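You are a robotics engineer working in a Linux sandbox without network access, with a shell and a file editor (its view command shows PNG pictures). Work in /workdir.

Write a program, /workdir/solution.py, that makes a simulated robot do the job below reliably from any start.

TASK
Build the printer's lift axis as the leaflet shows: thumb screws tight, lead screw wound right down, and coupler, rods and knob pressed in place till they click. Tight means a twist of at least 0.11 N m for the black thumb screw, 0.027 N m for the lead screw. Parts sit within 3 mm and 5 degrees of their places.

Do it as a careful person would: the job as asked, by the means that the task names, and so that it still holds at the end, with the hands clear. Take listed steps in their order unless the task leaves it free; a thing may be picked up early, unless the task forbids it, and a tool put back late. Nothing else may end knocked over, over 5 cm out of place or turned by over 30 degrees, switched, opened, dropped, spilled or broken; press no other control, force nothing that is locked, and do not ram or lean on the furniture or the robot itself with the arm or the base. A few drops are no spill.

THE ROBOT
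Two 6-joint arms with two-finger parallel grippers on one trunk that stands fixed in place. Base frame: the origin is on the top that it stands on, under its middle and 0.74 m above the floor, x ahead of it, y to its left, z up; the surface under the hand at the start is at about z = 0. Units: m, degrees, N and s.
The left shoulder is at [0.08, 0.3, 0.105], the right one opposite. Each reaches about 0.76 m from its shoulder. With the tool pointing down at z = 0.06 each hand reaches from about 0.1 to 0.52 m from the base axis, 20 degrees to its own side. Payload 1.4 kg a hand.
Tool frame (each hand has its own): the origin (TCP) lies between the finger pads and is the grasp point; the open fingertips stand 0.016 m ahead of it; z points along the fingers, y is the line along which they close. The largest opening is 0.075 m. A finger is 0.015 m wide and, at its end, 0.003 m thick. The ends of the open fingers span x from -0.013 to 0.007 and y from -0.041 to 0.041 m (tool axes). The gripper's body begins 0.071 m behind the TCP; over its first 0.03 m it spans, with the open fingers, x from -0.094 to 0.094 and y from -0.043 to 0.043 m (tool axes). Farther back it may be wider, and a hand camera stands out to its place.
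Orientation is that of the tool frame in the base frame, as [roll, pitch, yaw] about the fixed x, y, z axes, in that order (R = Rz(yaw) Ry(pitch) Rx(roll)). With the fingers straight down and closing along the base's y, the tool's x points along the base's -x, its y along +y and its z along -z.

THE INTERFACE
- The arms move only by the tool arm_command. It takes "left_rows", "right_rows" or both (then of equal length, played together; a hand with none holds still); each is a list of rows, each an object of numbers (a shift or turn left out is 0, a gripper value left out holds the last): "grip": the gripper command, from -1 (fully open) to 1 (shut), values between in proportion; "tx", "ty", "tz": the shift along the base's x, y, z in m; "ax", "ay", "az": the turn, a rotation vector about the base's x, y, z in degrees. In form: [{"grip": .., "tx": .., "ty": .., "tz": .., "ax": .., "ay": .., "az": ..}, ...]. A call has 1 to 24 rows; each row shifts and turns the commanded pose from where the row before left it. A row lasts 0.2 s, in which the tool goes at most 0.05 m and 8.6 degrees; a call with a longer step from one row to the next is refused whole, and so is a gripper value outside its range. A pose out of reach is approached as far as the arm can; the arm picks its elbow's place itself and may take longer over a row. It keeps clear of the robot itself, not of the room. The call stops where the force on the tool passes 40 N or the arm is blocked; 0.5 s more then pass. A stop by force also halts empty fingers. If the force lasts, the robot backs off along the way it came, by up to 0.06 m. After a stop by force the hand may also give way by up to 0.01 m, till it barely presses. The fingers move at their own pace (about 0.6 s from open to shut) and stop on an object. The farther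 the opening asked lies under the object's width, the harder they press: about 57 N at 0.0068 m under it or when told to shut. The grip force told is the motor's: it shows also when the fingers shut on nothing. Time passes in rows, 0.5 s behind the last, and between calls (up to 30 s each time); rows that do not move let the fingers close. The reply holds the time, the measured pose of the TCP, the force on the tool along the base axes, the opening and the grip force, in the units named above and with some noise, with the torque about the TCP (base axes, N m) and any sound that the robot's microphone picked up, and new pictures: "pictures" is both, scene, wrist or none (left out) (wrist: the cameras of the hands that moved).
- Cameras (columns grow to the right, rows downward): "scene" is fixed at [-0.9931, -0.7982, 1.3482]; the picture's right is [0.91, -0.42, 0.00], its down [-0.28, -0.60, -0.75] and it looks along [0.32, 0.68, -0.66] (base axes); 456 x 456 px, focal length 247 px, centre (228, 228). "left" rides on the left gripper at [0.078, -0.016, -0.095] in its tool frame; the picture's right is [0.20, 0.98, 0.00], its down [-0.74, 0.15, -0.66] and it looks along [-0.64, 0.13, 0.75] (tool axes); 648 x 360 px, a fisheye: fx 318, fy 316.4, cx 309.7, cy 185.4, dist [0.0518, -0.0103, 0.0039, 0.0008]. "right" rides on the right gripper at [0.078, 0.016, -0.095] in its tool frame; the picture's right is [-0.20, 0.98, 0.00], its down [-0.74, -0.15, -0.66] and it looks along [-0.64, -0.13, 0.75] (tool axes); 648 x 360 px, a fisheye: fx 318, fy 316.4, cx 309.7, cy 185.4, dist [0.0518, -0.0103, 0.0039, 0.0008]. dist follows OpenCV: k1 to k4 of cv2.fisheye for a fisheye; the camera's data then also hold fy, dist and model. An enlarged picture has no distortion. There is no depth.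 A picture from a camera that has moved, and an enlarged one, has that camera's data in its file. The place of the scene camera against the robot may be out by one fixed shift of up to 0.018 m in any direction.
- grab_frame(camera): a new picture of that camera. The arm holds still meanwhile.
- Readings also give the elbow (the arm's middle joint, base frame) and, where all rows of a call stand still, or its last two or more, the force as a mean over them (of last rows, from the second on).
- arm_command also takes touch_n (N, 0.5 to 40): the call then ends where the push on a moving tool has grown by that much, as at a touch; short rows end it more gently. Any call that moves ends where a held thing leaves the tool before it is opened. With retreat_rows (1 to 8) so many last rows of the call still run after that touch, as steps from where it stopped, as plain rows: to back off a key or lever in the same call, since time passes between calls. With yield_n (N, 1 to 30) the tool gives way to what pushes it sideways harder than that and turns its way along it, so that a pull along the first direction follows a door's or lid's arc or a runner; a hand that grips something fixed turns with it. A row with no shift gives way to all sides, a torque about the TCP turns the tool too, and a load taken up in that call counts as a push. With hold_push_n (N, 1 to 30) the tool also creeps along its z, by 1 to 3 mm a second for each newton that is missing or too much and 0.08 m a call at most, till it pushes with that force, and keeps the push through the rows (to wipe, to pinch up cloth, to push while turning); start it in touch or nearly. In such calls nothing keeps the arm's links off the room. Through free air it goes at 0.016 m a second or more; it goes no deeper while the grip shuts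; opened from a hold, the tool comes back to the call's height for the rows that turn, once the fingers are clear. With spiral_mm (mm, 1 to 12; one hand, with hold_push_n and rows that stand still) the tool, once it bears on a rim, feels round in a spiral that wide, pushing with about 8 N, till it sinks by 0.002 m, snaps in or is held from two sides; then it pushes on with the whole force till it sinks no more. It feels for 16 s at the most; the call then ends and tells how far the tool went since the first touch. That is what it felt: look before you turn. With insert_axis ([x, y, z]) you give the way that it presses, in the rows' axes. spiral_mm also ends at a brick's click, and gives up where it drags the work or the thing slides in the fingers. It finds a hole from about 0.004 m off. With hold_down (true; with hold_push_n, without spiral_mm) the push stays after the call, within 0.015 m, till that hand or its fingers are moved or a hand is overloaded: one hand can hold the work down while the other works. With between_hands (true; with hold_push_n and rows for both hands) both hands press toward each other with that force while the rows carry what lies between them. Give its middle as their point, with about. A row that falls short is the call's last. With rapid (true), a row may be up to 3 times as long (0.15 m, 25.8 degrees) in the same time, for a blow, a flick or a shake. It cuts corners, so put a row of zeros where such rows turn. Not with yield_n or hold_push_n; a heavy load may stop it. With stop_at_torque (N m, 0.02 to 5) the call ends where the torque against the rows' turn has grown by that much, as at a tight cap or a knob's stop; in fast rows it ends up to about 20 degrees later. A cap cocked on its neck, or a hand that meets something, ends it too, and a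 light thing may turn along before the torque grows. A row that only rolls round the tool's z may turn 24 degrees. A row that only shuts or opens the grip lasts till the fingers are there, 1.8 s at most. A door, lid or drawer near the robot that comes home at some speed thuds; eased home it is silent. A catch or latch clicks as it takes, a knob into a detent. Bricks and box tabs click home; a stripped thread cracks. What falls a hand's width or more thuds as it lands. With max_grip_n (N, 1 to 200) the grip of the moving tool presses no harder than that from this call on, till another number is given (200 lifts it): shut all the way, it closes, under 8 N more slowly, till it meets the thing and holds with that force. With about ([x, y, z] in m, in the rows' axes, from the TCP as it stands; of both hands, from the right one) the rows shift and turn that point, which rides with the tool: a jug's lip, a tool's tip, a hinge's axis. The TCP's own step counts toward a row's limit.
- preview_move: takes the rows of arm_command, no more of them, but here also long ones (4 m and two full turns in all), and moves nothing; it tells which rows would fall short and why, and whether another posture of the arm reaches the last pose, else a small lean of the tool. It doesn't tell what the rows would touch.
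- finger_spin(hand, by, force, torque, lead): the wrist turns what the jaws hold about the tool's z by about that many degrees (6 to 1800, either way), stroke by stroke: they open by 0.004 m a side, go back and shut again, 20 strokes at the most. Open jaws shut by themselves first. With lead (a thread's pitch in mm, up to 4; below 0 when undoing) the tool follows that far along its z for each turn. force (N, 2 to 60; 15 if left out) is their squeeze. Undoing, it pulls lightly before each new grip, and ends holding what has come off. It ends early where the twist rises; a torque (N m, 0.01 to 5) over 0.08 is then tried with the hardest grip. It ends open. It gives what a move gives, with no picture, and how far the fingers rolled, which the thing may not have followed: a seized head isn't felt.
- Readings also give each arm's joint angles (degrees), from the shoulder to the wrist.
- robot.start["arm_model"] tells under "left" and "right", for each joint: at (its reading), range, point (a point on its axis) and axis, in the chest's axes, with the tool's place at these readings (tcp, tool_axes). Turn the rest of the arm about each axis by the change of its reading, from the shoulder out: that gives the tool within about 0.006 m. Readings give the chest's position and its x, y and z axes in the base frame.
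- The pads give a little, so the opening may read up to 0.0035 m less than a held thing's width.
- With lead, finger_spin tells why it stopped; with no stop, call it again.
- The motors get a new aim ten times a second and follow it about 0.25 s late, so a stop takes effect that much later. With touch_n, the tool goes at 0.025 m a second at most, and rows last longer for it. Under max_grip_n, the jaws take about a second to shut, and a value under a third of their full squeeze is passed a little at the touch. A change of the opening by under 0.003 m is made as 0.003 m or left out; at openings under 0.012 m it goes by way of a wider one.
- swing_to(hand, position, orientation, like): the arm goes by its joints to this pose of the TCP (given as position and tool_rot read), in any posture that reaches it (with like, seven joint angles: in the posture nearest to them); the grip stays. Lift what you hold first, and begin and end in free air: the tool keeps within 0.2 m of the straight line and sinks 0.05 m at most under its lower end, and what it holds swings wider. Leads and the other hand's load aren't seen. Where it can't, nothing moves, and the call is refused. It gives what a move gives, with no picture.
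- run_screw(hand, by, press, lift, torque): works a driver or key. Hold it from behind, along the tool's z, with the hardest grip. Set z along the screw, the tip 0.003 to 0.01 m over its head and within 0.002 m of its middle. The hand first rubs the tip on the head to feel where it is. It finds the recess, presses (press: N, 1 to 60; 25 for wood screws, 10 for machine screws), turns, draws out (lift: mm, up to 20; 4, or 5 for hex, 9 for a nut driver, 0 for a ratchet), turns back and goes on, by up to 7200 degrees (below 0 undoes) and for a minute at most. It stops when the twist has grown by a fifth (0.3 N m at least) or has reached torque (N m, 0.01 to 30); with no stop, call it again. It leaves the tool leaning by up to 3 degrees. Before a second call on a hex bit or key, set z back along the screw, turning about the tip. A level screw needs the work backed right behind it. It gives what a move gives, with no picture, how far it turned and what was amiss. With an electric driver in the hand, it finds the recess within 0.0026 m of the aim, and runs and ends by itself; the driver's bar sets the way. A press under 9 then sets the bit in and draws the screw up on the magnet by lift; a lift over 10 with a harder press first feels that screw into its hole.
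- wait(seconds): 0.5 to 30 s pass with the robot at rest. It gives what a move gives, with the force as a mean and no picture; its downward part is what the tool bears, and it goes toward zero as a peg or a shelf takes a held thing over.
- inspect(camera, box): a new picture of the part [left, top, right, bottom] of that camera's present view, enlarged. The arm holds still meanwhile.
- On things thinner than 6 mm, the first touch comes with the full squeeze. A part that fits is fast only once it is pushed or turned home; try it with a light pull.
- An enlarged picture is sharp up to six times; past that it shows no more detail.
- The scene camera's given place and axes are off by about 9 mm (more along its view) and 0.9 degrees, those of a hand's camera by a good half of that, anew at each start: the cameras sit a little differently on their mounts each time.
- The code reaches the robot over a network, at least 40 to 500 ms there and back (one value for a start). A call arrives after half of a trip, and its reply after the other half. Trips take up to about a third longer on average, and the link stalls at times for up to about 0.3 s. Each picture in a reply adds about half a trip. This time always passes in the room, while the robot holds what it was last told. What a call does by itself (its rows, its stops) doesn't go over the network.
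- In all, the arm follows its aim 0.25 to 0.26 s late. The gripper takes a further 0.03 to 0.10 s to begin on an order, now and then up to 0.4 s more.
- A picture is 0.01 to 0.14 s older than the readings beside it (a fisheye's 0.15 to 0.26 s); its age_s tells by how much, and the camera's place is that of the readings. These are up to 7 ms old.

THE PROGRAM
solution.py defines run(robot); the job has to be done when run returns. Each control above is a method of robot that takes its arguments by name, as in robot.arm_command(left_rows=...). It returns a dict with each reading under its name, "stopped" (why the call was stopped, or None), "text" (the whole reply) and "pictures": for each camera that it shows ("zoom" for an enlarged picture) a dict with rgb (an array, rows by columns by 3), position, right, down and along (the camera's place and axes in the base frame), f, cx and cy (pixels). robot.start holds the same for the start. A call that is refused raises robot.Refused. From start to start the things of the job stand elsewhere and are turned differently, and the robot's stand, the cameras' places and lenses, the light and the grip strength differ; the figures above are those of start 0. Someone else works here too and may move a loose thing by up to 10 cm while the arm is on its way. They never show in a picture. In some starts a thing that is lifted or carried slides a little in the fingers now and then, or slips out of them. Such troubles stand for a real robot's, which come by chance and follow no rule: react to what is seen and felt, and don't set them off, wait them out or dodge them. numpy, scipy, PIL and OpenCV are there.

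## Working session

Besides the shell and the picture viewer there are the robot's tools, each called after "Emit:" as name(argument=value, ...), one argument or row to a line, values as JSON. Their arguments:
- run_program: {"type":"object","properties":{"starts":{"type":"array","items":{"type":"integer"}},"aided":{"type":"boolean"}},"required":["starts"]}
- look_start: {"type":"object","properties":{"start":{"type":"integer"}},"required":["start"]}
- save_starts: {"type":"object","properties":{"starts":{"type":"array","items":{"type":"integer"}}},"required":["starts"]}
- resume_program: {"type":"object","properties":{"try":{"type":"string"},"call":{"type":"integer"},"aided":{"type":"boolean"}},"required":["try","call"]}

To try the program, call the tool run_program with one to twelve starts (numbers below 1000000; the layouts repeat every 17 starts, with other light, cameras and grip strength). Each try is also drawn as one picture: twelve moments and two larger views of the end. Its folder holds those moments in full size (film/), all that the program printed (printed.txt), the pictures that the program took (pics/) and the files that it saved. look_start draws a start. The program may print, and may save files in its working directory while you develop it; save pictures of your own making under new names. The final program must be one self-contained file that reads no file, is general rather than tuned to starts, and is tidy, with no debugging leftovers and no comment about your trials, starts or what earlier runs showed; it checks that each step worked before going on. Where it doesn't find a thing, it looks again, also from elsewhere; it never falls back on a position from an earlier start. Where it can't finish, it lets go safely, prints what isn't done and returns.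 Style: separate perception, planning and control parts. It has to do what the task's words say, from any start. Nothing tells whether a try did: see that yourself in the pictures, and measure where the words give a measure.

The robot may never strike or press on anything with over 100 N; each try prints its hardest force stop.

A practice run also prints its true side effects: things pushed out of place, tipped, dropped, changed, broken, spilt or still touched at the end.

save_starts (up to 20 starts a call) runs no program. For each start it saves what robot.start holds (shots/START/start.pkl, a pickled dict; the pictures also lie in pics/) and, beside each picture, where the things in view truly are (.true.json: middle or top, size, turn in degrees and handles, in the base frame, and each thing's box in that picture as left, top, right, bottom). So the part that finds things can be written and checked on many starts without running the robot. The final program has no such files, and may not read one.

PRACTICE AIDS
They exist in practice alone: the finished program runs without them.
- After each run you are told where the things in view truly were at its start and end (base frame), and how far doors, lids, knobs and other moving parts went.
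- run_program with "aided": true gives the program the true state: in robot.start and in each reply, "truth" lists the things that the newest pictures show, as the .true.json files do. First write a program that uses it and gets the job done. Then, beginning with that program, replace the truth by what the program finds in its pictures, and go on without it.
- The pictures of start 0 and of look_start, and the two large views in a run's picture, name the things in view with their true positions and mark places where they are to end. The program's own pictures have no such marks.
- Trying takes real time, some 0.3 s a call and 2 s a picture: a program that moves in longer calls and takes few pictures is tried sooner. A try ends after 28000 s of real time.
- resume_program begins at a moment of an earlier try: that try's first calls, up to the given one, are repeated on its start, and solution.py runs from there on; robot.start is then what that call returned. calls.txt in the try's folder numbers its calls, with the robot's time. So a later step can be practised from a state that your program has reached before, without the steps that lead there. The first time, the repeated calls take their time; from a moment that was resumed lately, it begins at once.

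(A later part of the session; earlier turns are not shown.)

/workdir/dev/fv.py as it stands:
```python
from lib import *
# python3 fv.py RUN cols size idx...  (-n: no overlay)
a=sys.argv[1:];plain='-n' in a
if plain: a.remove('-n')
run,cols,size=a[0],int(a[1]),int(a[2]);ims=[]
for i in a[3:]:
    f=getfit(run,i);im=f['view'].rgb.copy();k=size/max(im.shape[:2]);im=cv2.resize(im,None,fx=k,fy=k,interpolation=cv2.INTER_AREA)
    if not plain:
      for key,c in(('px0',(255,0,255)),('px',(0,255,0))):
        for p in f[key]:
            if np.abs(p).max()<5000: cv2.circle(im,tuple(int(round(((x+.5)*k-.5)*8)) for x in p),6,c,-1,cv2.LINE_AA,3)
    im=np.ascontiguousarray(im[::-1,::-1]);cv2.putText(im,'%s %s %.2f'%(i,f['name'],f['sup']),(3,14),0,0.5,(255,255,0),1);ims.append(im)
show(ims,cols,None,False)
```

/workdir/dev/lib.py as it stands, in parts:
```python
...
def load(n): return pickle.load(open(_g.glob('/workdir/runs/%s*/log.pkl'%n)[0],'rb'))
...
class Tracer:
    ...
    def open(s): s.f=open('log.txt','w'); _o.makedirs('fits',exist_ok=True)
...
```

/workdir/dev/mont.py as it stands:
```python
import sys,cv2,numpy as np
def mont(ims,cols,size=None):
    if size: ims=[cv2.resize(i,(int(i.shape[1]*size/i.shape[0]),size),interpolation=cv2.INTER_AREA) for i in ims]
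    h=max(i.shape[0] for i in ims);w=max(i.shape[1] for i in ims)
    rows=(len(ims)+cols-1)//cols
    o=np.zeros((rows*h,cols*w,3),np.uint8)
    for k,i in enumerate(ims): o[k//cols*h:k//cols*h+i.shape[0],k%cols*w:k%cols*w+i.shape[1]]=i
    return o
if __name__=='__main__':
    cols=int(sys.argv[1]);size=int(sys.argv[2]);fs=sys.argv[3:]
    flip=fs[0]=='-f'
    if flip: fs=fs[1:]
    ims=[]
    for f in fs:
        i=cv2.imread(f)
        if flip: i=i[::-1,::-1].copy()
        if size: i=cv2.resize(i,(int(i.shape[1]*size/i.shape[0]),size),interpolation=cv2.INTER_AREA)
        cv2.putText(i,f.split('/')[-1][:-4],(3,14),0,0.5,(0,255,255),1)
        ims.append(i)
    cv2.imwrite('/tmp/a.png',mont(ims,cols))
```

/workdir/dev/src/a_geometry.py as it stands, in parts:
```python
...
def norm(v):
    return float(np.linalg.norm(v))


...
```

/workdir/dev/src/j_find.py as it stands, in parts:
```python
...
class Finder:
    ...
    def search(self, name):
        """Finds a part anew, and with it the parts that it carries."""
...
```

```bash
cd /workdir/dev; cat > t1.py <<'E'
import pickle
for s in range(17):
    d=pickle.load(open('/workdir/shots/%d/start.pkl'%s,'rb'))
    print(s,d['left_position'],d['left_tool_rot'],d['right_position'],d['right_tool_rot'])
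E
python3 t1.py; cat src/a_geometry.py | sed -n 1,137p; grep -n "^def \|^class \|^[A-Z_, ]* = " src/c_robot.py
```

```text
0 [0.3974, 0.295, 0.1172] [-179.4, -0.3, 179.9] [0.3972, -0.2951, 0.1193] [179.6, -1.8, 179.9]
1 [0.3979, 0.2954, 0.1033] [-179.6, -0.7, -179.9] [0.3967, -0.2976, 0.1195] [-179.7, -1.9, 179.9]
2 [0.3982, 0.2957, 0.1251] [-179.6, -0.5, -179.7] [0.3971, -0.2917, 0.1243] [178.7, -1.0, 179.9]
3 [0.3949, 0.2954, 0.1092] [-179.5, -1.3, -179.8] [0.3989, -0.2953, 0.1188] [179.6, -1.4, -180.0]
4 [0.3972, 0.2955, 0.1122] [-179.7, -0.8, -179.8] [0.3965, -0.2957, 0.1191] [179.6, -2.0, 179.8]
5 [0.3976, 0.2952, 0.1242] [-179.6, -0.9, -179.8] [0.3041, -0.2959, 0.1264] [179.5, -2.0, -180.0]
6 [0.3964, 0.2952, 0.1132] [-179.6, -1.0, -179.9] [0.396, -0.2946, 0.1199] [179.5, -2.0, 179.9]
7 [0.3953, 0.295, 0.1216] [-179.6, -1.4, -179.8] [0.3966, -0.2908, 0.1242] [178.8, -1.2, -179.9]
8 [0.397, 0.2953, 0.1132] [-179.5, -0.8, -179.7] [0.3973, -0.2955, 0.1195] [179.5, -1.8, 180.0]
9 [0.3967, 0.2954, 0.1138] [-179.6, -1.0, -179.9] [0.1878, -0.6243, 0.124] [-178.5, 0.2, 179.7]
10 [0.3956, 0.2954, 0.1121] [-179.5, -1.3, -179.7] [0.3969, -0.2954, 0.119] [179.5, -2.0, 179.9]
11 [0.3968, 0.2952, 0.1066] [-179.5, -0.9, -179.9] [0.3979, -0.2952, 0.1184] [179.6, -1.7, 179.9]
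12 [0.3966, 0.2956, 0.1152] [-179.6, -1.1, -179.9] [0.3939, -0.2956, 0.1218] [179.5, -2.4, 179.9]
13 [0.3983, 0.295, 0.1197] [-179.4, -0.6, -180.0] [0.3967, -0.2951, 0.1191] [179.6, -1.9, 179.8]
14 [0.3967, 0.2949, 0.1126] [-179.6, -1.0, -180.0] [0.3978, -0.2952, 0.1189] [179.5, -1.6, 179.9]
15 [0.3964, 0.2947, 0.127] [-179.5, -1.1, 179.9] [0.3991, -0.296, 0.1274] [179.6, -1.2, 179.7]
16 [0.3979, 0.2953, 0.1034] [-179.5, -0.6, -179.9] [0.3974, -0.2951, 0.1193] [179.6, -1.8, 180.0]
"""Builds the printer's lift axis with two arms, guided by the wrist cameras.

Parts of the program: geometry, models of the parts and the robot, perception,
planning, control, and the steps of the leaflet. Lengths are in m, angles in degrees.
"""
import copy
import itertools

import cv2
import numpy as np
from scipy.ndimage import distance_transform_edt, map_coordinates
from scipy.sparse.csgraph import dijkstra
from scipy.spatial import ConvexHull
from scipy.spatial.distance import cdist
from scipy.spatial.transform import Rotation

# ======================================================================================
# Geometry
# ======================================================================================

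MM = 0.001
X, Y, Z = np.eye(3)


def unit(v):
    v = np.asarray(v, float)
    return v / np.maximum(np.linalg.norm(v, axis=-1, keepdims=True), 1e-12)


def norm(v):
    return float(np.linalg.norm(v))


def wrap(angle, period=360.0):
    return (angle + period / 2) % period - period / 2


def heading(v):
    return float(np.degrees(np.arctan2(v[1], v[0])))


def angle_between(a, b):
    return float(np.degrees(np.arccos(np.clip(unit(a) @ unit(b), -1, 1))))


def frame(rotation=None, origin=None):
    T = np.eye(4)
    if rotation is not None:
        T[:3, :3] = rotation
    if origin is not None:
        T[:3, 3] = origin
    return T


def shift(x=0.0, y=0.0, z=0.0):
    return frame(origin=(x, y, z))


def turn(axis, angle):
    return frame(cv2.Rodrigues(unit(axis) * np.radians(angle))[0])


def inverse(T):
    return frame(T[:3, :3].T, -T[:3, :3].T @ T[:3, 3])


def apply(T, points):
    return np.asarray(points, float) @ T[:3, :3].T + T[:3, 3]


def from_twist(d):
    """A frame from a shift and a rotation vector in radians."""
    return frame(cv2.Rodrigues(np.asarray(d[3:6], float))[0], d[:3])


def to_twist(T):
    R = T[:3, :3]
    w = np.array([R[2, 1] - R[1, 2], R[0, 2] - R[2, 0], R[1, 0] - R[0, 1]]) / 2
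    cos = (R[0, 0] + R[1, 1] + R[2, 2] - 1) / 2
    if cos < -0.9:
        w = Rotation.from_matrix(R).as_rotvec()
    else:
        sin = np.sqrt(w @ w)
        w = w * (np.arctan2(sin, cos) / sin if sin > 1e-9 else 1.0)
    return np.concatenate([T[:3, 3], w])


def skew(v):
    return np.array([[0, -v[2], v[1]], [v[2], 0, -v[0]], [-v[1], v[0], 0.0]])


def adjoint(T):
    """Carries a twist from the axes of T into those of its parent."""
    A = np.zeros((6, 6))
    A[:3, :3] = A[3:, 3:] = T[:3, :3]
    A[:3, 3:] = skew(T[:3, 3]) @ T[:3, :3]
    return A


def spread(shifts, turns, about=(0, 0, 0)):
    """Covariance of a twist from its standard deviations in mm and in degrees about a point."""
    root = adjoint(shift(*about)) * np.r_[np.broadcast_to(shifts, 3) * MM, np.radians(np.broadcast_to(turns, 3))]
    return root @ root.T


def carried(T, covariance):
    """The covariance of a twist of T, in the axes of its parent."""
    return adjoint(T) @ covariance @ adjoint(T).T


def on_table(x, y, yaw=0.0, z=0.0):
    return shift(x, y, z) @ turn(Z, yaw)


def yaw_of(T):
    return heading(T[:3, 0])


def lean_of(T):
    return angle_between(T[:3, 2], Z)


def moved(T, offset):
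    """The frame T shifted along its parent's axes."""
    return frame(origin=offset) @ T


def between(A, B, share):
    """The frame that lies so far along the straight way from A to B."""
    return A @ from_twist(to_twist(inverse(A) @ B) * share)


def upright(T):
    """The frame T swung about its origin till its z points straight up."""
    axis = np.cross(T[:3, 2], Z)
    swing = turn(axis, lean_of(T)) if norm(axis) > 1e-9 else np.eye(4)
    return frame(swing[:3, :3] @ T[:3, :3], T[:3, 3])
7:HANDS = ('left', 'right')
8:SIDE = {'left': 1, 'right': -1}
9:OTHER = {'left': 'right', 'right': 'left'}
10:LINKS = np.array([[0.06, 0, 0.064], [0.02, 0, 0.041], [0, 0, 0.264], [-0.06, 0, 0.245],
12:JOINT_AXES = (2, 1, 1, 1, 0, 2)
13:LOWEST = np.array([-148.0, -88, 25, -88, -88, -118])
14:HIGHEST = np.array([173.0, 118, 175, 88, 88, 118])
15:DOWN = frame(np.diag([-1.0, 1.0, -1.0]))
16:FULL_OPENING = 0.0748
17:PINCH = np.array([-1.0, 0.0, 9.0]) * MM
18:STIFFNESS = np.radians([80.0, 80, 80, 10, 10, 10])
21:def camera_of(hand):
25:def shoulder(hand):
29:def joints_of(hand, reported):
35:def chain(hand, q):
52:def tool_at(hand, q):
56:def joint_twists(frames):
62:def solve_joints(hand, T):
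64:    R = T[..., :3, :3]
82:def wrist_reach(q):
89:def weight_torques(frames, weights):
100:def load_torques(frames, load):
104:def gravity_torques(frames, load):
111:def yielding(hand, q, load):
116:def strongest_push(hand, q):
123:FINGER_SECTIONS = np.array([[16.6, -7.0, 2.9], [-9.3, -31.0, 7.5], [-47.7, -70.0, 23.6], [-58.0, -92.0, 23.6]])
124:FINGER_FACE = 5.0
127:def finger_corners(opening, side, sections):
132:def finger_bodies(opening):
137:def finger_balls(opening):
149:def hand_balls(hand):
160:ARM_BALLS = [(0, [(0, 0, -30, 42), (20, -15, 41, 40), (20, 15, 41, 40)]),
164:BELOW_ELBOW = 7
167:def arm_balls(frames, on_tool):
```

```bash
cd /workdir/dev; cat lib.py | head -120; cat lg; cat harness.py
```

```text
import glob as _g, os as _o, pickle, time, json, sys, resource, traceback
for _f in sorted(_g.glob('/workdir/dev/src/*.py')):
    exec(compile(open(_f).read(), _f, 'exec'))
np.set_printoptions(precision=4, suppress=True, linewidth=200)
from mont import mont
def load(n): return pickle.load(open(_g.glob('/workdir/runs/%s*/log.pkl'%n)[0],'rb'))
def cam_pose(p): return frame(Rotation.from_matrix(np.array([p['right'],p['down'],p['along']]).T).as_matrix(),p['position'])
def tool_pose(s,h): return frame(Rotation.from_euler('xyz',s[h+'_tool_rot'],degrees=True).as_matrix(),s[h+'_position'])
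def tint0(rgb):
    t=tones_of(cv2.blur(rgb,(5,5)))[::4,::4].reshape(-1,3)
    m=(t[:,0]>0.05)&(t[:,0]<0.45)&(t[:,1]<-0.25)&(t[:,1]>-0.8)&(t[:,2]>3.8)
    return np.median(t[m,:2],0) if m.sum()>50 else np.array([0.22,-0.45])
def draw(img,view,outline,T,col=(0,255,0),k=1):
    for p in view.project(apply(T,outline.points)):
        if np.abs(p).max()<5000: cv2.circle(img,(int(round(((p[0]+.5)*k-.5)*8)),int(round(((p[1]+.5)*k-.5)*8))),8,col,-1,cv2.LINE_AA,3)
    return img
def show(ims,cols,size=None,flip=True,name='/tmp/a.png'):
    cv2.imwrite(name,mont([np.ascontiguousarray(i[::-1,::-1,::-1] if flip else i[...,::-1]) for i in ims],cols,size))
class Tracer:
    """dev only: text log + pickled fits"""
    def __init__(s): s.f=None; s.n=0; s.link=None; s.calls=0; s.keep=True; s.quiet=(); s.seen=[]; s.note=lambda j:''
    def open(s): s.f=open('log.txt','w'); _o.makedirs('fits',exist_ok=True)
    def say(s,*a):
        if s.f: print('[%d %.0f]'%(s.calls,s.link.clock() if s.link else 0),*a,file=s.f,flush=True)
    def __call__(s,what,**k):
        if not s.f or what in s.quiet: return
        if what=='call':
            s.calls+=1;r=k['reply']
            s.last=r
            if 'truth' in r:
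                s.truth=r['truth']
                if s.truth: s.seen.append(s.truth)
            extra=[l for l in r.get('text','').splitlines() if not l.startswith(('clock','left_','right_','chest','left joints','right joints','stops so far','stopped in')) and k['control'] not in('inspect','grab_frame')]
            if extra or r.get('stopped'): s.say('  reply',k['control'],{a:b for a,b in k['arguments'].items() if 'rows' not in a},r.get('stopped'),extra)
        elif what=='settle':
            s.settles=getattr(s,'settles',[])+[k]
        elif what=='settled':
            if len(s.settles)>=5 and norm(s.settles[-1]['miss'])>1.0: s.say('SETTLE',[u['miss'].tolist() for u in s.settles],'dq',s.settles[-1]['dq'],'q',k['q'].round(),'F',k['F'])
            s.settles=[]
        elif what=='step':
            j=k['job'];s.link=j.link;s.say('STEP',k['title'],'cpu %.0f rss %d'%(time.process_time(),resource.getrusage(0).ru_maxrss/1e3),s.note(j))
            r=j.link.robot;j.link.robot=None;pickle.dump((j,s.calls),open('%04d.ck'%s.calls,'wb'));j.link.robot=r
        elif what=='mishap':
            e=k['error'];s.say('MISHAP',type(e).__name__,e,[f.name for f in traceback.extract_tb(e.__traceback__)][1:] if isinstance(e,Setback) else traceback.format_exc())
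        elif what=='survey': pickle.dump(dict(shots=k['shots'],b=s.link.belief.__dict__,truth=s.seen),open('log.pkl','wb'))
        elif what=='fit':
            f=k['fit'];d=to_twist(inverse(k['guess'])@f.pose)*[1e3,1e3,1e3,57.3,57.3,57.3]
            s.say('fit#%d'%s.n,k['hand'],k['name'],'sup %.2f n %d surprise %.1f'%(f.support,f.samples,k['surprise']),'' if k['good'] else 'BAD',d.round(1))
            if s.keep:
                v=k['view'];px=lambda T:v.project(apply(T,k['outline_at'](T).points))
                cv2.imwrite('fits/%d.jpg'%s.n,v.rgb[...,::-1],[cv2.IMWRITE_JPEG_QUALITY,97])
                pickle.dump(dict(name=k['name'],hand=k['hand'],guess=k['guess'],prior=k['prior'],pose=f.pose,info=f.information,sup=f.support,px=px(f.pose),px0=px(k['guess']),lens=(v.focal,v.centre,v.dist,v.table_tint),
                    around=[(n,inverse(s.link.belief.pose(camera_of(k['hand'])))@s.link.belief.pose(n)) for n in list(s.link.belief.local)+list(HANDS)],open={h:s.link.opening(h) for h in HANDS},cam=s.link.belief.pose(camera_of(k['hand'])),q=s.link.belief.reading[k['hand']],play=s.link.belief.play[k['hand']]),open('fits/%d.pkl'%s.n,'wb'))
            s.n+=1
        else: s.say(what,*['%s=%s'%(a,np.round(b,4) if isinstance(b,(np.ndarray,float)) else b) for a,b in k.items()])
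TRACE=Tracer()
def rundir(n): return sorted(_g.glob('/workdir/runs/%s*'%n))[0]
def getfit(run,i):
    d=rundir(run);f=pickle.load(open(f'{d}/fits/{i}.pkl','rb'));rgb=cv2.imread(f'{d}/fits/{i}.jpg')[...,::-1];fo,c,dist,tint=f['lens']
    f['view']=View(dict(rgb=rgb,f=fo[0],fy=fo[1],cx=c[0]+.5,cy=c[1]+.5,dist=dist,model='fisheye' if dist is not None else ''),tint);return f
def fit_around(f):
    others=[(shape_of(n),T) for n,T in f['around'] if n!=f['name'] and kind_of(n) in SHAPES and norm(T[:3,3]-f['pose'][:3,3])<0.2]
    return others,[(finger_bodies(f['open'][n]),T) for n,T in f['around'] if n in HANDS]
TRUE={'axis foot':'foot','lift motor':'motor','motor strap':'strap','black thumb screw':'screw','shaft coupler':'coupler','guide rod':'rod','stop sleeve':'sleeve','lift carriage':'carriage','brass bushing':'bushing','lead screw':'lead screw','top block':'top block','jog knob':'knob'}
#!/bin/bash
# lg RUN [from-regex] : log without good fits
d=/workdir/runs/$1; [ -d $d ] || d=$(ls -d /workdir/runs/$1* | head -1)
awk -v r="${2:-.}" '$0~r{p=1} p' $d/log.txt | grep -vE "^ +[~^]+$|^Traceback|^  File .*(exp|solution).py" | awk '!/fit#/ || /BAD/' | cut -c1-${W:-230}
import sys; sys.path.insert(0,'/workdir/dev')
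from exp import *
@guarded
def run(robot):
    x=setup(robot);x.run();TRACE.say('END',note(x))
```

```bash
cd /workdir; W=330 dev/lg 044_start9 | head -20; W=200 dev/lg 044_start1 'STEP fit the rod' | head -70
```

```text
[0 0] STEP find the parts cpu 1 rss 111 
[4 6] MISHAP Setback a pose is out of reach ['survey', 'rise', 'glide', 'line', 'postures']
[10 13] MISHAP Setback a pose is out of reach ['survey', 'rise', 'glide', 'line', 'postures']
[16 20] MISHAP Setback a pose is out of reach ['survey', 'rise', 'glide', 'line', 'postures']
[19 22]   reply arm_command {} None ["left hand out of reach, approached as far as the arm can: row 4 (row 4: the arm would meet the robot's body; short by 0.016 m and 1.0 degrees)"]
[19 23] MISHAP Setback swing_to was refused: it found no way there; nothing moved ['survey', 'rise', 'glide', 'follow', 'send', 'find_aim', 'call']
[19 23] MISHAP Setback swing_to was refused: it found no way there; nothing moved ['recover', 'find_aim', 'call']
[19 23] MISHAP Setback swing_to was refused: it found no way there; nothing moved ['recover', 'find_aim', 'call']
[19 23] MISHAP Setback swing_to was refused: it found no way there; nothing moved ['recover', 'find_aim', 'call']
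[19 23] MISHAP Setback swing_to was refused: it found no way there; nothing moved ['recover', 'find_aim', 'call']
[19 23] MISHAP Setback swing_to was refused: it found no way there; nothing moved ['recover', 'find_aim', 'call']
[19 23] MISHAP Setback swing_to was refused: it found no way there; nothing moved ['recover', 'find_aim', 'call']
[19 23] MISHAP Setback swing_to was refused: it found no way there; nothing moved ['recover', 'find_aim', 'call']
[19 23] MISHAP Setback swing_to was refused: it found no way there; nothing moved ['recover', 'find_aim', 'call']
[19 23] MISHAP Setback swing_to was refused: it found no way there; nothing moved ['recover', 'find_aim', 'call']
[19 23] MISHAP Setback swing_to was refused: it found no way there; nothing moved ['recover', 'find_aim', 'call']
[22 29] END 
[582 1065] STEP fit the rod 1 cpu 40 rss 499 foot [0.178, 0.102] -89 | screw 2 [0, 0, 0]/0 | coupler [1, 0, -1]/0
[582 1065] move name=rod 1 hand=left cost=1.2765 tilt=10.0 pinch=[0.    0.    0.108] relay=False
[591 1076] gripped name=rod 1 w=0.009 miss=[0.2 0.  0.1]
[600 1098] fit#154 right rod 1 sup 0.27 n 83 surprise 2.3 BAD [ 5.1  0.   0.  -0.  -1.5  0. ]
[601 1098] fit#155 left rod 1 sup 0.35 n 118 surprise 1.3 BAD [ 0.4  0.4  0.4  0.1 -0.8 -0. ]
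[603 1098] hunt name=rod 1 merit=0.49 change=[ 10.8  -0.3 -10.1  -0.5  -4.5   0.8]
[603 1098] fit#157 left rod 1 sup 0.37 n 90 surprise 2.0 BAD [-0.3  0.6  0.4  0.3  0.5  0. ]
[603 1098] hunt name=rod 1 merit=0.4608 change=[10.6  0.2 -7.6  0.9 -4.4  0. ]
[603 1098] fit#159 left rod 1 sup 0.24 n 104 surprise 1.9 BAD [-0.4  1.9 -0.1  0.6  0.1 -0. ]
[603 1098] hunt name=rod 1 merit=0.4519 change=[10.7 -1.3 -7.9 -0.3 -4.5 -0.8]
[603 1098] fit#161 left rod 1 sup 0.29 n 104 surprise 2.0 BAD [ 0.5  1.9 -0.1  0.7 -0.4 -0. ]
[614 1115] SETTLE [[1.0, 0.8, 10.1], [2.9, 0.4, 9.9], [4.7, -0.1, 9.4], [6.8, -0.9, 8.8], [7.7, -0.9, 8.9], [8.2, -1.2, 8.4], [10.2, -1.9, 8.3], [10.9, -1.8, 8.7], [11.8, -1.8, 8.4], [13.5, -1.3, 6.8]
[615 1116] MISHAP Setback the rod 1 does not go in ['fit', 'put', 'lower', 'enter']
[626 1136] fit#165 left rod 1 sup 0.11 n 88 surprise 0.1 BAD [-0. -0. -0. -0.  0.  0.]
[637 1150] SETTLE [[-3.4, 2.0, -2.0], [-0.7, 1.7, -1.4], [-0.5, 1.1, -0.6], [-1.7, 1.2, -1.3], [-1.3, 1.5, -0.7], [-0.9, 1.2, -0.4], [-1.1, 0.5, -0.5], [0.1, 0.9, 0.2], [-1.3, 1.1, -1.5], [-1.1, 1.0, 
[638 1152] enter name=rod 1 attempt=0 miss=1.1415 past=6.0526 F=[ 0.3 -0.4  0.2]
[640 1155] lowered name=rod 1 height=7.6044 floor=2.0 F=[0.  2.2 8.9]
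[641 1157] press push=4 height=8.7006 F=[-2.   0.5  1.1] lat=[-5.8 -2.8]
[642 1159] press push=7 height=9.0584 F=[-0.9 -0.3  2.6] lat=[-3.9 -2.1]
[643 1161] press push=10 height=9.5979 F=[-1.9 -1.6  4.3] lat=[-4.2 -2.1]
[644 1163] press push=13 height=9.8968 F=[-1.5 -0.5  8.2] lat=[-4.8 -3.3]
[645 1165] press push=16 height=10.1304 F=[-1.8 -3.1 16.2] lat=[-5.8 -3.6]
[646 1167] press push=19 height=10.03 F=[-3.  -2.7 13.8] lat=[-5.9 -4.2]
[647 1168] press push=22 height=10.94 F=[-1.8 -2.2 16.3] lat=[-5.9 -5.3]
[648 1170] press push=25 height=11.1196 F=[-1.8 -3.  17.6] lat=[-7.7 -5.4]
[649 1172] press push=28 height=10.5803 F=[-3.1 -3.8 19.2] lat=[-8.  -6.1]
[650 1174] press push=31 height=9.7865 F=[-1.8 -3.8 22.7] lat=[-9.4 -5.7]
[654 1180] fit#166 left rod 1 sup 0.41 n 125 surprise 4.2 BAD [-0.4  3.   0.2  2.4  1.2 -0. ]
[655 1180] fit#167 right rod 1 sup 0.20 n 120 surprise 0.5 BAD [-0.2  0.1  0.8  0.1 -0.   0. ]
[657 1180] hunt name=rod 1 merit=0.3499 change=[ 0.1  2.7 -3.8  1.5  3.2 -0. ]
[657 1180] fit#168 left rod 1 sup 0.47 n 129 surprise 1.0 BAD [-0.   0.7 -3.4  0.5  0.5  0. ]
[657 1180] fit#169 right rod 1 sup 0.29 n 122 surprise 2.9 BAD [-2.1  1.2  8.   0.6 -0.8  0. ]
[657 1180] hunt name=rod 1 merit=0.3459 change=[3.1 2.5 4.4 0.6 6.3 1.6]
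[657 1180] fit#170 left rod 1 sup 0.42 n 111 surprise 1.4 BAD [ 0.3  0.2 -5.5 -0.1  1.3 -0. ]
[657 1180] fit#171 right rod 1 sup 0.31 n 106 surprise 1.8 BAD [ 1.1 -0.9 -3.9  1.1  1.2  0. ]
[657 1180] hunt name=rod 1 merit=0.3402 change=[-0.7  2.1 -1.7  2.4 -1.2  3.1]
[657 1180] fit#172 left rod 1 sup 0.46 n 121 surprise 3.7 BAD [  0.7   1.8 -11.    0.6   3.9  -0.1]
[657 1180] fit#173 right rod 1 sup 0.27 n 118 surprise 2.5 BAD [-1.4  1.   5.   1.6  2.4 -0. ]
[663 1193] fit#175 left rod 1 sup 0.05 n 148 surprise 1.3 BAD [ 0.3  0.1  2.1 -0.7 -0.2  0. ]
[664 1193] hunt name=rod 1 merit=0.1251 change=[ 0.4 -0.9 11.6 -4.9 -1.6  2.2]
[664 1193] fit#176 left rod 1 sup 0.14 n 153 surprise 1.6 BAD [ 0.3 -0.2  1.8  1.7 -2.2 -0.1]
[664 1193] hunt name=rod 1 merit=0.1086 change=[ 1.4  1.4  3.4 -3.8 -1.3 -2.9]
[664 1193] fit#177 left rod 1 sup 0.04 n 145 surprise 1.8 BAD [-0.5 -0.1 -6.1  1.2 -1.5 -0. ]
[664 1193] hunt name=rod 1 merit=0.1028 change=[ 1.4 -0.4 13.6 -3.6 -1.3  2.7]
[664 1193] fit#178 left rod 1 sup 0.11 n 150 surprise 1.9 BAD [ 0.5  0.6 -4.  -2.8 -0.4  0. ]
[667 1198] fit#180 left rod 1 sup 0.18 n 146 surprise 1.9 BAD [-0.1  1.   2.3 -0.1  0.5  0. ]
[668 1198] hunt name=rod 1 merit=0.2867 change=[-1.1  1.2 -0.5  0.9 -5.1  3.1]
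[668 1198] fit#181 left rod 1 sup 0.32 n 153 surprise 0.3 BAD [-0.1  0.1  0.9  0.1 -0.4  0. ]
[668 1198] hunt name=rod 1 merit=0.2784 change=[-1.6  1.2  0.1  1.2 -5.3 -1.7]
[668 1198] fit#182 left rod 1 sup 0.31 n 152 surprise 0.4 BAD [-0.   0.   1.1  0.1 -0.5  0. ]
[668 1198] hunt name=rod 1 merit=0.2582 change=[-1.4  1.2 -3.1  0.8 -3.7  0.7]
[668 1198] fit#183 left rod 1 sup 0.29 n 148 surprise 0.9 BAD [-0.1  0.   2.6  0.2 -1.2  0. ]
[668 1198] check name=rod 1 seen=None off=[0. 0. 2.] angle=0.0
[668 1198] MISHAP Missing the rod 1 is not where it was ['fit', 'check']
[675 1207] fit#186 left rod 1 sup 0.09 n 147 surprise 1.8 BAD [ 0.6 -0.1  1.4 -0.4  1.3 -0. ]
[676 1207] hunt name=rod 1 merit=0.2068 change=[ 0.9  1.   2.7 -0.7  4.   4.4]
[676 1207] fit#187 left rod 1 sup 0.23 n 147 surprise 0.8 BAD [-0.7  0.4 -0.3 -0.2  0.4  0. ]
[676 1207] hunt name=rod 1 merit=0.1931 change=[ 0.7  2.  -2.8  3.7  5.1  4.6]
[676 1207] fit#188 left rod 1 sup 0.19 n 146 surprise 1.6 BAD [-1.4  0.5 -1.5 -0.2  1.2 -0. ]
[676 1207] hunt name=rod 1 merit=0.1883 change=[ 1.  -1.  10.   2.3  3.1  4.3]
[676 1207] fit#189 left rod 1 sup 0.20 n 152 surprise 0.2 BAD [-0.2  0.1 -0.1  0.   0.1  0. ]
[679 1215] fit#191 left rod 1 sup 0.30 n 136 surprise 1.7 BAD [-0.2  0.8 -2.6 -0.  -0.1  0. ]
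[680 1215] hunt name=rod 1 merit=0.3753 change=[-3.   0.1 -5.4  0.  -0.4  0.7]
[680 1215] fit#192 left rod 1 sup 0.42 n 134 surprise 0.0 BAD [-0. -0.  0. -0.  0.  0.]
[680 1215] hunt name=rod 1 merit=0.3537 change=[  1.7   0.6 -20.9   1.3  -8.1  -1.2]
[680 1215] fit#193 left rod 1 sup 0.39 n 117 surprise 1.8 BAD [-0.3  1.5 -1.3  1.9 -1.  -0.1]
[680 1215] hunt name=rod 1 merit=0.3534 change=[  0.3   0.6 -14.7   0.4  -3.4   4.5]
[680 1215] fit#194 left rod 1 sup 0.42 n 129 surprise 0.2 BAD [ 0.   0.1 -0.1  0.1 -0.3 -0. ]
[690 1236] identify name=rod 1 merits=[(0.15, 90, -91), (0.12, 90, -32), (0.11, 90, 89), (0.11, 90, 88)]
[690 1236] fit#195 right rod 1 sup 0.16 n 149 surprise 2.0 BAD [ 0.2 10.3  2.4 -0.2 -0.2  0. ]
```

```bash
cd /workdir; grep -n "fit#15[0-9]\|fit#16[0-5]" runs/044_start1/log.txt | cut -c1-200; grep -n "def merit" -A8 dev/src/d_edges.py; cd dev; python3 fv.py 044_start1 4 400 154 155 156 157 158 159 164 165
```

```text
255:[586 1071] fit#150 left rod 1 sup 0.86 n 111 surprise 1.6  [ 1.1  1.7  0.1  0.7 -0.4  0. ]
256:[588 1072] fit#151 left rod 1 sup 0.83 n 133 surprise 1.2  [ 0.6 -0.4  0.4 -0.2 -0.6 -0. ]
258:[598 1098] fit#152 right foot sup 0.87 n 244 surprise 1.2  [ 1.2  0.1  0.   0.  -0.  -0.3]
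259:[599 1098] fit#153 left foot sup 0.87 n 290 surprise 1.6  [-0.1 -1.2  0.1 -0.1  0.  -0. ]
260:[600 1098] fit#154 right rod 1 sup 0.27 n 83 surprise 2.3 BAD [ 5.1  0.   0.  -0.  -1.5  0. ]
261:[601 1098] fit#155 left rod 1 sup 0.35 n 118 surprise 1.3 BAD [ 0.4  0.4  0.4  0.1 -0.8 -0. ]
263:[603 1098] fit#156 right rod 1 sup 0.61 n 79 surprise 2.6  [-0.1 -0.1 -6.   0.   0.   0. ]
264:[603 1098] fit#157 left rod 1 sup 0.37 n 90 surprise 2.0 BAD [-0.3  0.6  0.4  0.3  0.5  0. ]
266:[603 1098] fit#158 right rod 1 sup 0.58 n 86 surprise 0.8  [ 0.   0.  -1.9  0.  -0.   0. ]
267:[603 1098] fit#159 left rod 1 sup 0.24 n 104 surprise 1.9 BAD [-0.4  1.9 -0.1  0.6  0.1 -0. ]
269:[603 1098] fit#160 right rod 1 sup 0.57 n 84 surprise 0.9  [ 0.  0. -2.  0.  0.  0.]
270:[603 1098] fit#161 left rod 1 sup 0.29 n 104 surprise 2.0 BAD [ 0.5  1.9 -0.1  0.7 -0.4 -0. ]
273:[623 1136] fit#162 right foot sup 0.81 n 302 surprise 1.2  [ 0.3 -0.2  0.4  0.1 -0.  -0.1]
274:[624 1136] fit#163 left foot sup 0.96 n 112 surprise 1.4  [ 0.6 -0.  -0.  -0.  -0.   0.2]
275:[625 1136] fit#164 right rod 1 sup 0.45 n 80 surprise 3.1  [ 4.7 -0.2 -0.7  0.1 -0.5 -0. ]
276:[626 1136] fit#165 left rod 1 sup 0.11 n 88 surprise 0.1 BAD [-0. -0. -0. -0.  0.  0.]
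200:    def merit(self):
201-        return self.support * self.samples / (self.samples + 15)
202-
203-
204-def fit_edges(view, outline_at, guess, covariance, roughness=0.2 * MM):
205-    """Moves a model from its guessed pose until its edges lie on those of the picture."""
206-    T, rng, covariance = guess, np.random.default_rng(0), np.pad(covariance, (0, 1))
207-    covariance[6, 6] = (0.6 * roughness) ** 2
208-    prior = np.linalg.inv(covariance)
```

View /tmp/a.png

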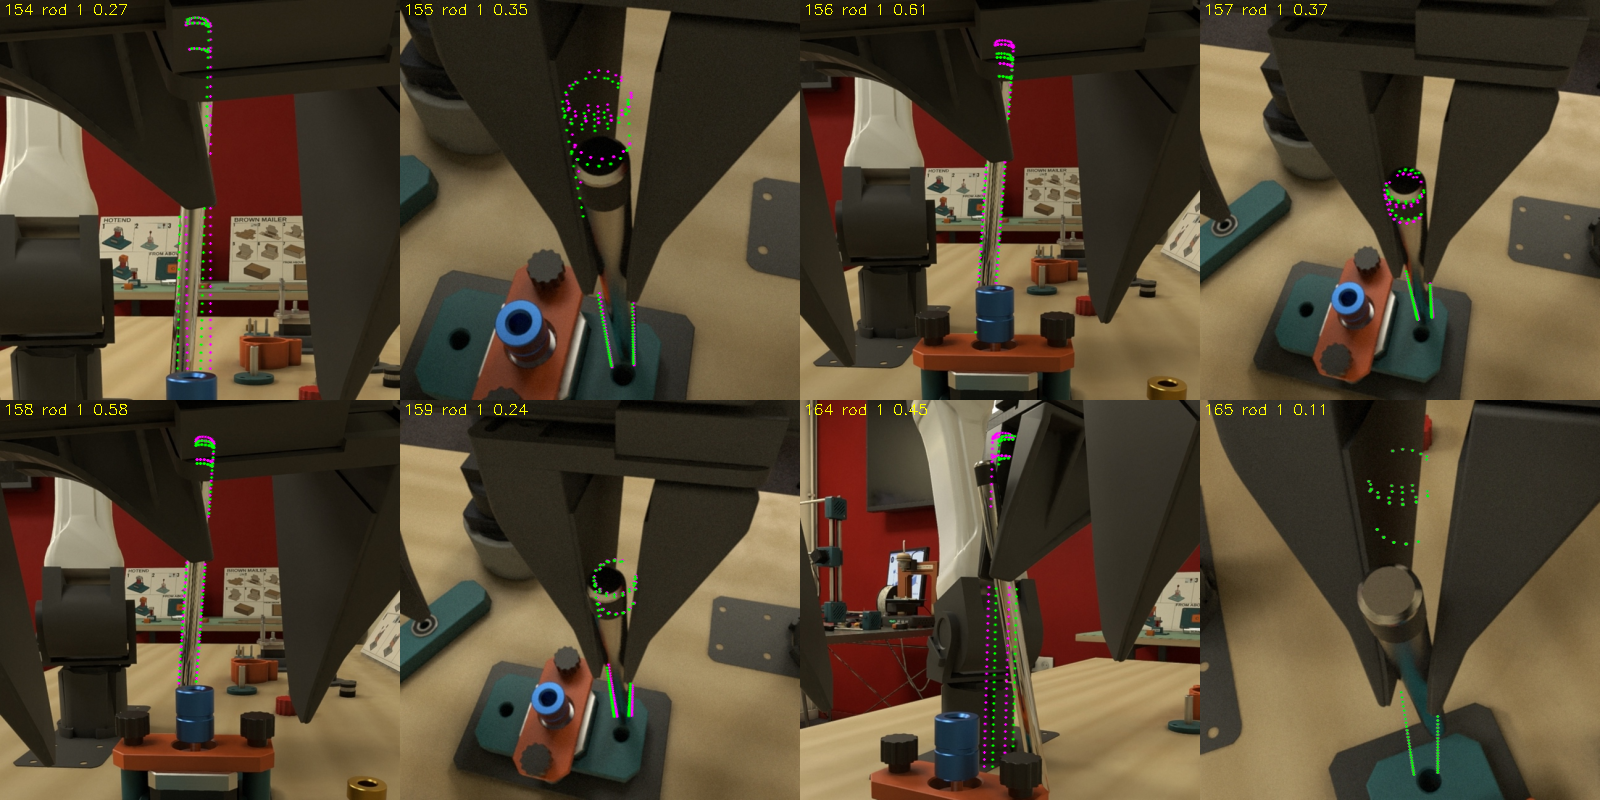

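```bash
cd /workdir/dev; cat > t1.py <<'E'
import re,glob,collections,numpy as np
st=collections.defaultdict(list);lat=collections.defaultdict(list)
for f in sorted(glob.glob('/workdir/runs/04[2-4]*/log.txt')):
    held=None;n=0
    for l in open(f):
        m=re.search(r'gripped name=(.*?) w=',l)
        if m: held=m.group(1);n=0
        m=re.search(r'fit#\d+ (\w+) (.*?) sup ([\d.]+) n (\d+) surprise ([\d.]+) (BAD)? *\[(.*)\]',l)
        if m and m.group(2)==held and n<2:
            n+=1;st[held.rstrip(' 12'),n].append([float(m.group(3)),int(m.group(4)),float(m.group(5))]+[abs(float(v)) for v in m.group(7).split()])
        if 'enter name' in l or 'lowered' in l: 
            k=held;held=None if held is None else held;n=9
        m=re.search(r'press push=(\d+).*lat=\[(.*)\]',l)
        if m and held: lat[held.rstrip(' 12')].append(np.hypot(*map(float,m.group(2).split())))
for k,v in sorted(st.items()):
    v=np.array(v);print(k,len(v),'sup',np.sort(v[:,0])[:4],'n',int(v[:,1].min()),'surp',np.sort(v[:,2])[-3:],'shift',np.sort(np.linalg.norm(v[:,3:6],axis=1))[-3:].round(1),'ang',np.sort(np.linalg.norm(v[:,6:],axis=1))[-3:].round(1))
for k,v in lat.items(): print(k,len(v),np.sort(v)[::-1][:16].round(1))
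E
python3 t1.py; sed -n 186,266p src/d_edges.py
```

```text
('bushing', 1) 15 sup [0.93 0.95 0.95 0.96] n 89 surp [1.9 1.9 2.1] shift [1.3 1.8 1.9] ang [0.7 0.7 3. ]
('bushing', 2) 13 sup [0.69 0.8  0.87 0.89] n 64 surp [1.6 1.6 1.7] shift [0.7 0.9 1. ] ang [0.4 0.5 0.5]
('carriage', 1) 8 sup [0.7  0.83 0.85 0.91] n 94 surp [1.1 1.1 1.7] shift [0.5 0.5 1.5] ang [0.3 0.3 0.4]
('carriage', 2) 5 sup [0.84 0.85 0.88 0.89] n 169 surp [1.2 1.7 2.2] shift [0.5 0.5 1.1] ang [0.2 0.3 0.4]
('coupler', 1) 11 sup [0.69 0.76 0.77 0.8 ] n 55 surp [1.5 1.5 2.4] shift [1.2 1.4 2.2] ang [1.4 1.8 3.3]
('coupler', 2) 7 sup [0.89 0.93 0.93 0.94] n 94 surp [2.2 2.7 3. ] shift [1.  1.2 1.9] ang [0.4 0.5 0.9]
('knob', 1) 6 sup [0.7  0.79 0.86 0.92] n 88 surp [0.8 0.8 0.9] shift [0.5 0.8 1.1] ang [0.3 0.6 0.8]
('knob', 2) 5 sup [0.74 0.93 0.98 1.  ] n 60 surp [1.1 2.4 2.5] shift [0.7 1.1 1.3] ang [0.2 0.4 0.7]
('lead screw', 1) 5 sup [0.66 0.75 0.91 0.98] n 58 surp [1.5 1.5 2. ] shift [1.9 3.4 4.2] ang [0.5 1.4 1.7]
('lead screw', 2) 5 sup [0.86 0.88 0.97 0.98] n 49 surp [0.6 0.8 1.7] shift [0.2 0.2 0.6] ang [0.1 0.1 0.2]
('motor', 1) 10 sup [0.45 0.81 0.89 0.89] n 320 surp [1.3 1.3 1.9] shift [1.1 1.9 2.8] ang [0.3 0.4 2.8]
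('motor', 2) 9 sup [0.35 0.72 0.73 0.8 ] n 285 surp [2.7 2.9 2.9] shift [1.3 1.3 1.6] ang [0.2 0.2 0.3]
('rod', 1) 13 sup [0.27 0.71 0.84 0.89] n 19 surp [1.6 1.8 2.3] shift [1.6 1.8 5.1] ang [0.9 1.  1.5]
('rod', 2) 13 sup [0.35 0.4  0.55 0.55] n 72 surp [1.4 1.8 2.3] shift [0.5 0.6 0.7] ang [0.2 0.4 0.8]
('screw', 1) 28 sup [0.38 0.56 0.9  0.93] n 29 surp [2.3 2.5 3.1] shift [2.1 2.2 2.5] ang [2.6 3.3 5.1]
('screw', 2) 17 sup [0.51 0.64 0.65 0.68] n 37 surp [2.  2.5 2.8] shift [1.9 2.1 2.9] ang [1.3 1.8 6. ]
('sleeve', 1) 12 sup [0.67 0.69 0.82 0.89] n 55 surp [1.3 1.6 1.6] shift [1.  1.1 1.1] ang [0.4 0.4 0.6]
('sleeve', 2) 10 sup [0.71 0.77 0.8  0.88] n 64 surp [2.1 2.3 2.5] shift [1.2 1.2 1.3] ang [0.7 0.7 1.2]
('strap', 1) 12 sup [0.79 0.97 0.97 0.97] n 168 surp [1.  1.2 2.3] shift [0.5 0.7 2.1] ang [0.4 0.4 0.5]
('strap', 2) 8 sup [0.15 0.85 0.87 0.89] n 154 surp [1.7 1.9 2.2] shift [0.5 0.7 0.9] ang [0.4 0.5 0.5]
('top block', 1) 6 sup [0.62 0.65 0.65 0.67] n 133 surp [1.6 2.  2.6] shift [1.1 1.3 1.9] ang [0.6 1.4 1.4]
('top block', 2) 4 sup [0.61 0.63 0.71 0.76] n 139 surp [2.3 3.7 5. ] shift [1.1 1.4 1.5] ang [0.2 1.  1.3]
coupler 46 [6.  5.4 4.8 4.  3.5 3.4 3.2 3.  2.9 2.4 2.4 2.2 2.1 2.1 2.1 2.1]
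rod 74 [11.  10.1  9.4  7.9  7.2  6.8  6.4  5.8  4.7  4.4  3.4  2.6  2.3  2.1
  1.9  1.8]
knob 26 [1.4 1.3 1.2 1.1 1.1 1.1 0.9 0.9 0.9 0.9 0.8 0.8 0.8 0.6 0.6 0.6]
    direction = np.einsum('nij,nj->ni', gradient, outline.tangents @ T[:3, :3].T)
    normals = unit(direction[:, ::-1] * [-1, 1])
    normals *= np.sign(np.einsum('ni,nij,nj->n', normals, gradient, across))[:, None]
    g = np.einsum('ni,nij->nj', normals, gradient) @ T[:3, :3]
    usable = view.holds(pixels) & (P[:, 2] > 0.02) & (np.linalg.norm(direction, axis=1) * P[:, 2] > 0.15 * view.focal[0])
    return pixels, normals, np.c_[g, np.cross(outline.points, g), outline.outside * np.linalg.norm(g, axis=1)], usable


class Fit:
    """A part's pose in the camera, the information on its twist, and the share of edges found."""

    def __init__(self, pose, information, support, samples):
        self.pose, self.information, self.support, self.samples = pose, information, support, samples

    def merit(self):
        return self.support * self.samples / (self.samples + 15)


def fit_edges(view, outline_at, guess, covariance, roughness=0.2 * MM):
    """Moves a model from its guessed pose until its edges lie on those of the picture."""
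    T, rng, covariance = guess, np.random.default_rng(0), np.pad(covariance, (0, 1))
    covariance[6, 6] = (0.6 * roughness) ** 2
    prior = np.linalg.inv(covariance)
    failed = Fit(guess, np.zeros((6, 6)), 0.0, 0)
    reach = None
    for _ in range(6):
        outline = outline_at(T)
        pixels, normals, J, usable = edge_motion(view, outline, T)
        if usable.sum() < 12:
            return failed
        outline, pixels, normals, J = outline.select(usable), pixels[usable], normals[usable], J[usable]
        scale = view.focal[0] / norm(apply(T, outline.points.mean(0)))
        fine = max(0.6, roughness * scale)
        first = reach is None
        if first:
            reach = float(np.clip(2.5 * np.sqrt(((J @ covariance) * J).sum(1)).mean(), 5 * fine, 150))
        last = not first and reach <= 5 * fine
        places, score, pitch = edge_scores(view, outline, pixels, normals, reach)
        offset = np.r_[to_twist(inverse(guess) @ T), 0.0]
        blur = max(fine, reach / 10)
        starts = [np.zeros(7)]
        if first:
            starts += best_twists(places, score, pitch, outline.weight, J, covariance, blur, rng)
        results = [settle(places, score, outline.weight, J, prior, offset, d,
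                          (2 * blur, blur, blur, max(fine, blur / 2)), fine) for d in starts]
        d, _, information, support = max(results, key=lambda r: r[1])
        T = T @ from_twist(d)
        if last:
            break
        reach = max(5 * fine, reach / 3)
    information -= np.outer(information[6], information[6]) / (information[6, 6] + prior[6, 6])
    return Fit(T, information[:6, :6], support, len(J))


def best_twists(places, score, pitch, weight, J, covariance, blur, rng):
    """The most promising of many random twists."""
    width = 2 * int(1.2 * blur / pitch) + 1
    field = cv2.blur(cv2.dilate(score.astype(np.float32), np.ones((1, width))), (width, 1))
    field[:, [0, -1]] = 0
    rows = np.arange(len(J))[::max(1, len(J) // 150)]
    draws = rng.standard_normal((3000, 7))
    twists = draws @ np.linalg.cholesky(covariance).T
    columns = np.clip(np.rint(twists @ J[rows].T / pitch).astype(int) + score.shape[1] // 2, 0, score.shape[1] - 1)
    merit = field[rows, columns] @ weight[rows] / weight[rows].sum() - 0.002 * (draws ** 2).sum(1)
    return list(twists[np.argsort(-merit)[:8]])


def settle(places, score, weight, J, prior, offset, d, widths, fine):
    """Alternates between choosing an edge for each sample and solving for the twist."""
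    rows = np.arange(len(J))
    share = min(1.0, 14 / weight.sum())
    for width in (*widths, widths[-1]):
        pull = score * np.exp(-0.5 * ((places - (J @ d)[:, None]) / width) ** 2)
        best = pull.argmax(1)
        strength = pull[rows, best]
        w = weight * strength / (strength + 0.15) * share / (0.6 * fine) ** 2
        information = J.T @ (J * w[:, None])
        d = np.linalg.solve(information + prior, J.T @ (w * places[rows, best]) - prior @ offset)
    merit = strength @ weight / weight.sum() - 0.002 * (d + offset) @ prior @ (d + offset)
    hit = (score * (np.abs(places - (J @ d)[:, None]) < 2 * fine)).max(1) > 0.12
    return d, merit, information, float(hit @ weight / weight.sum())
```

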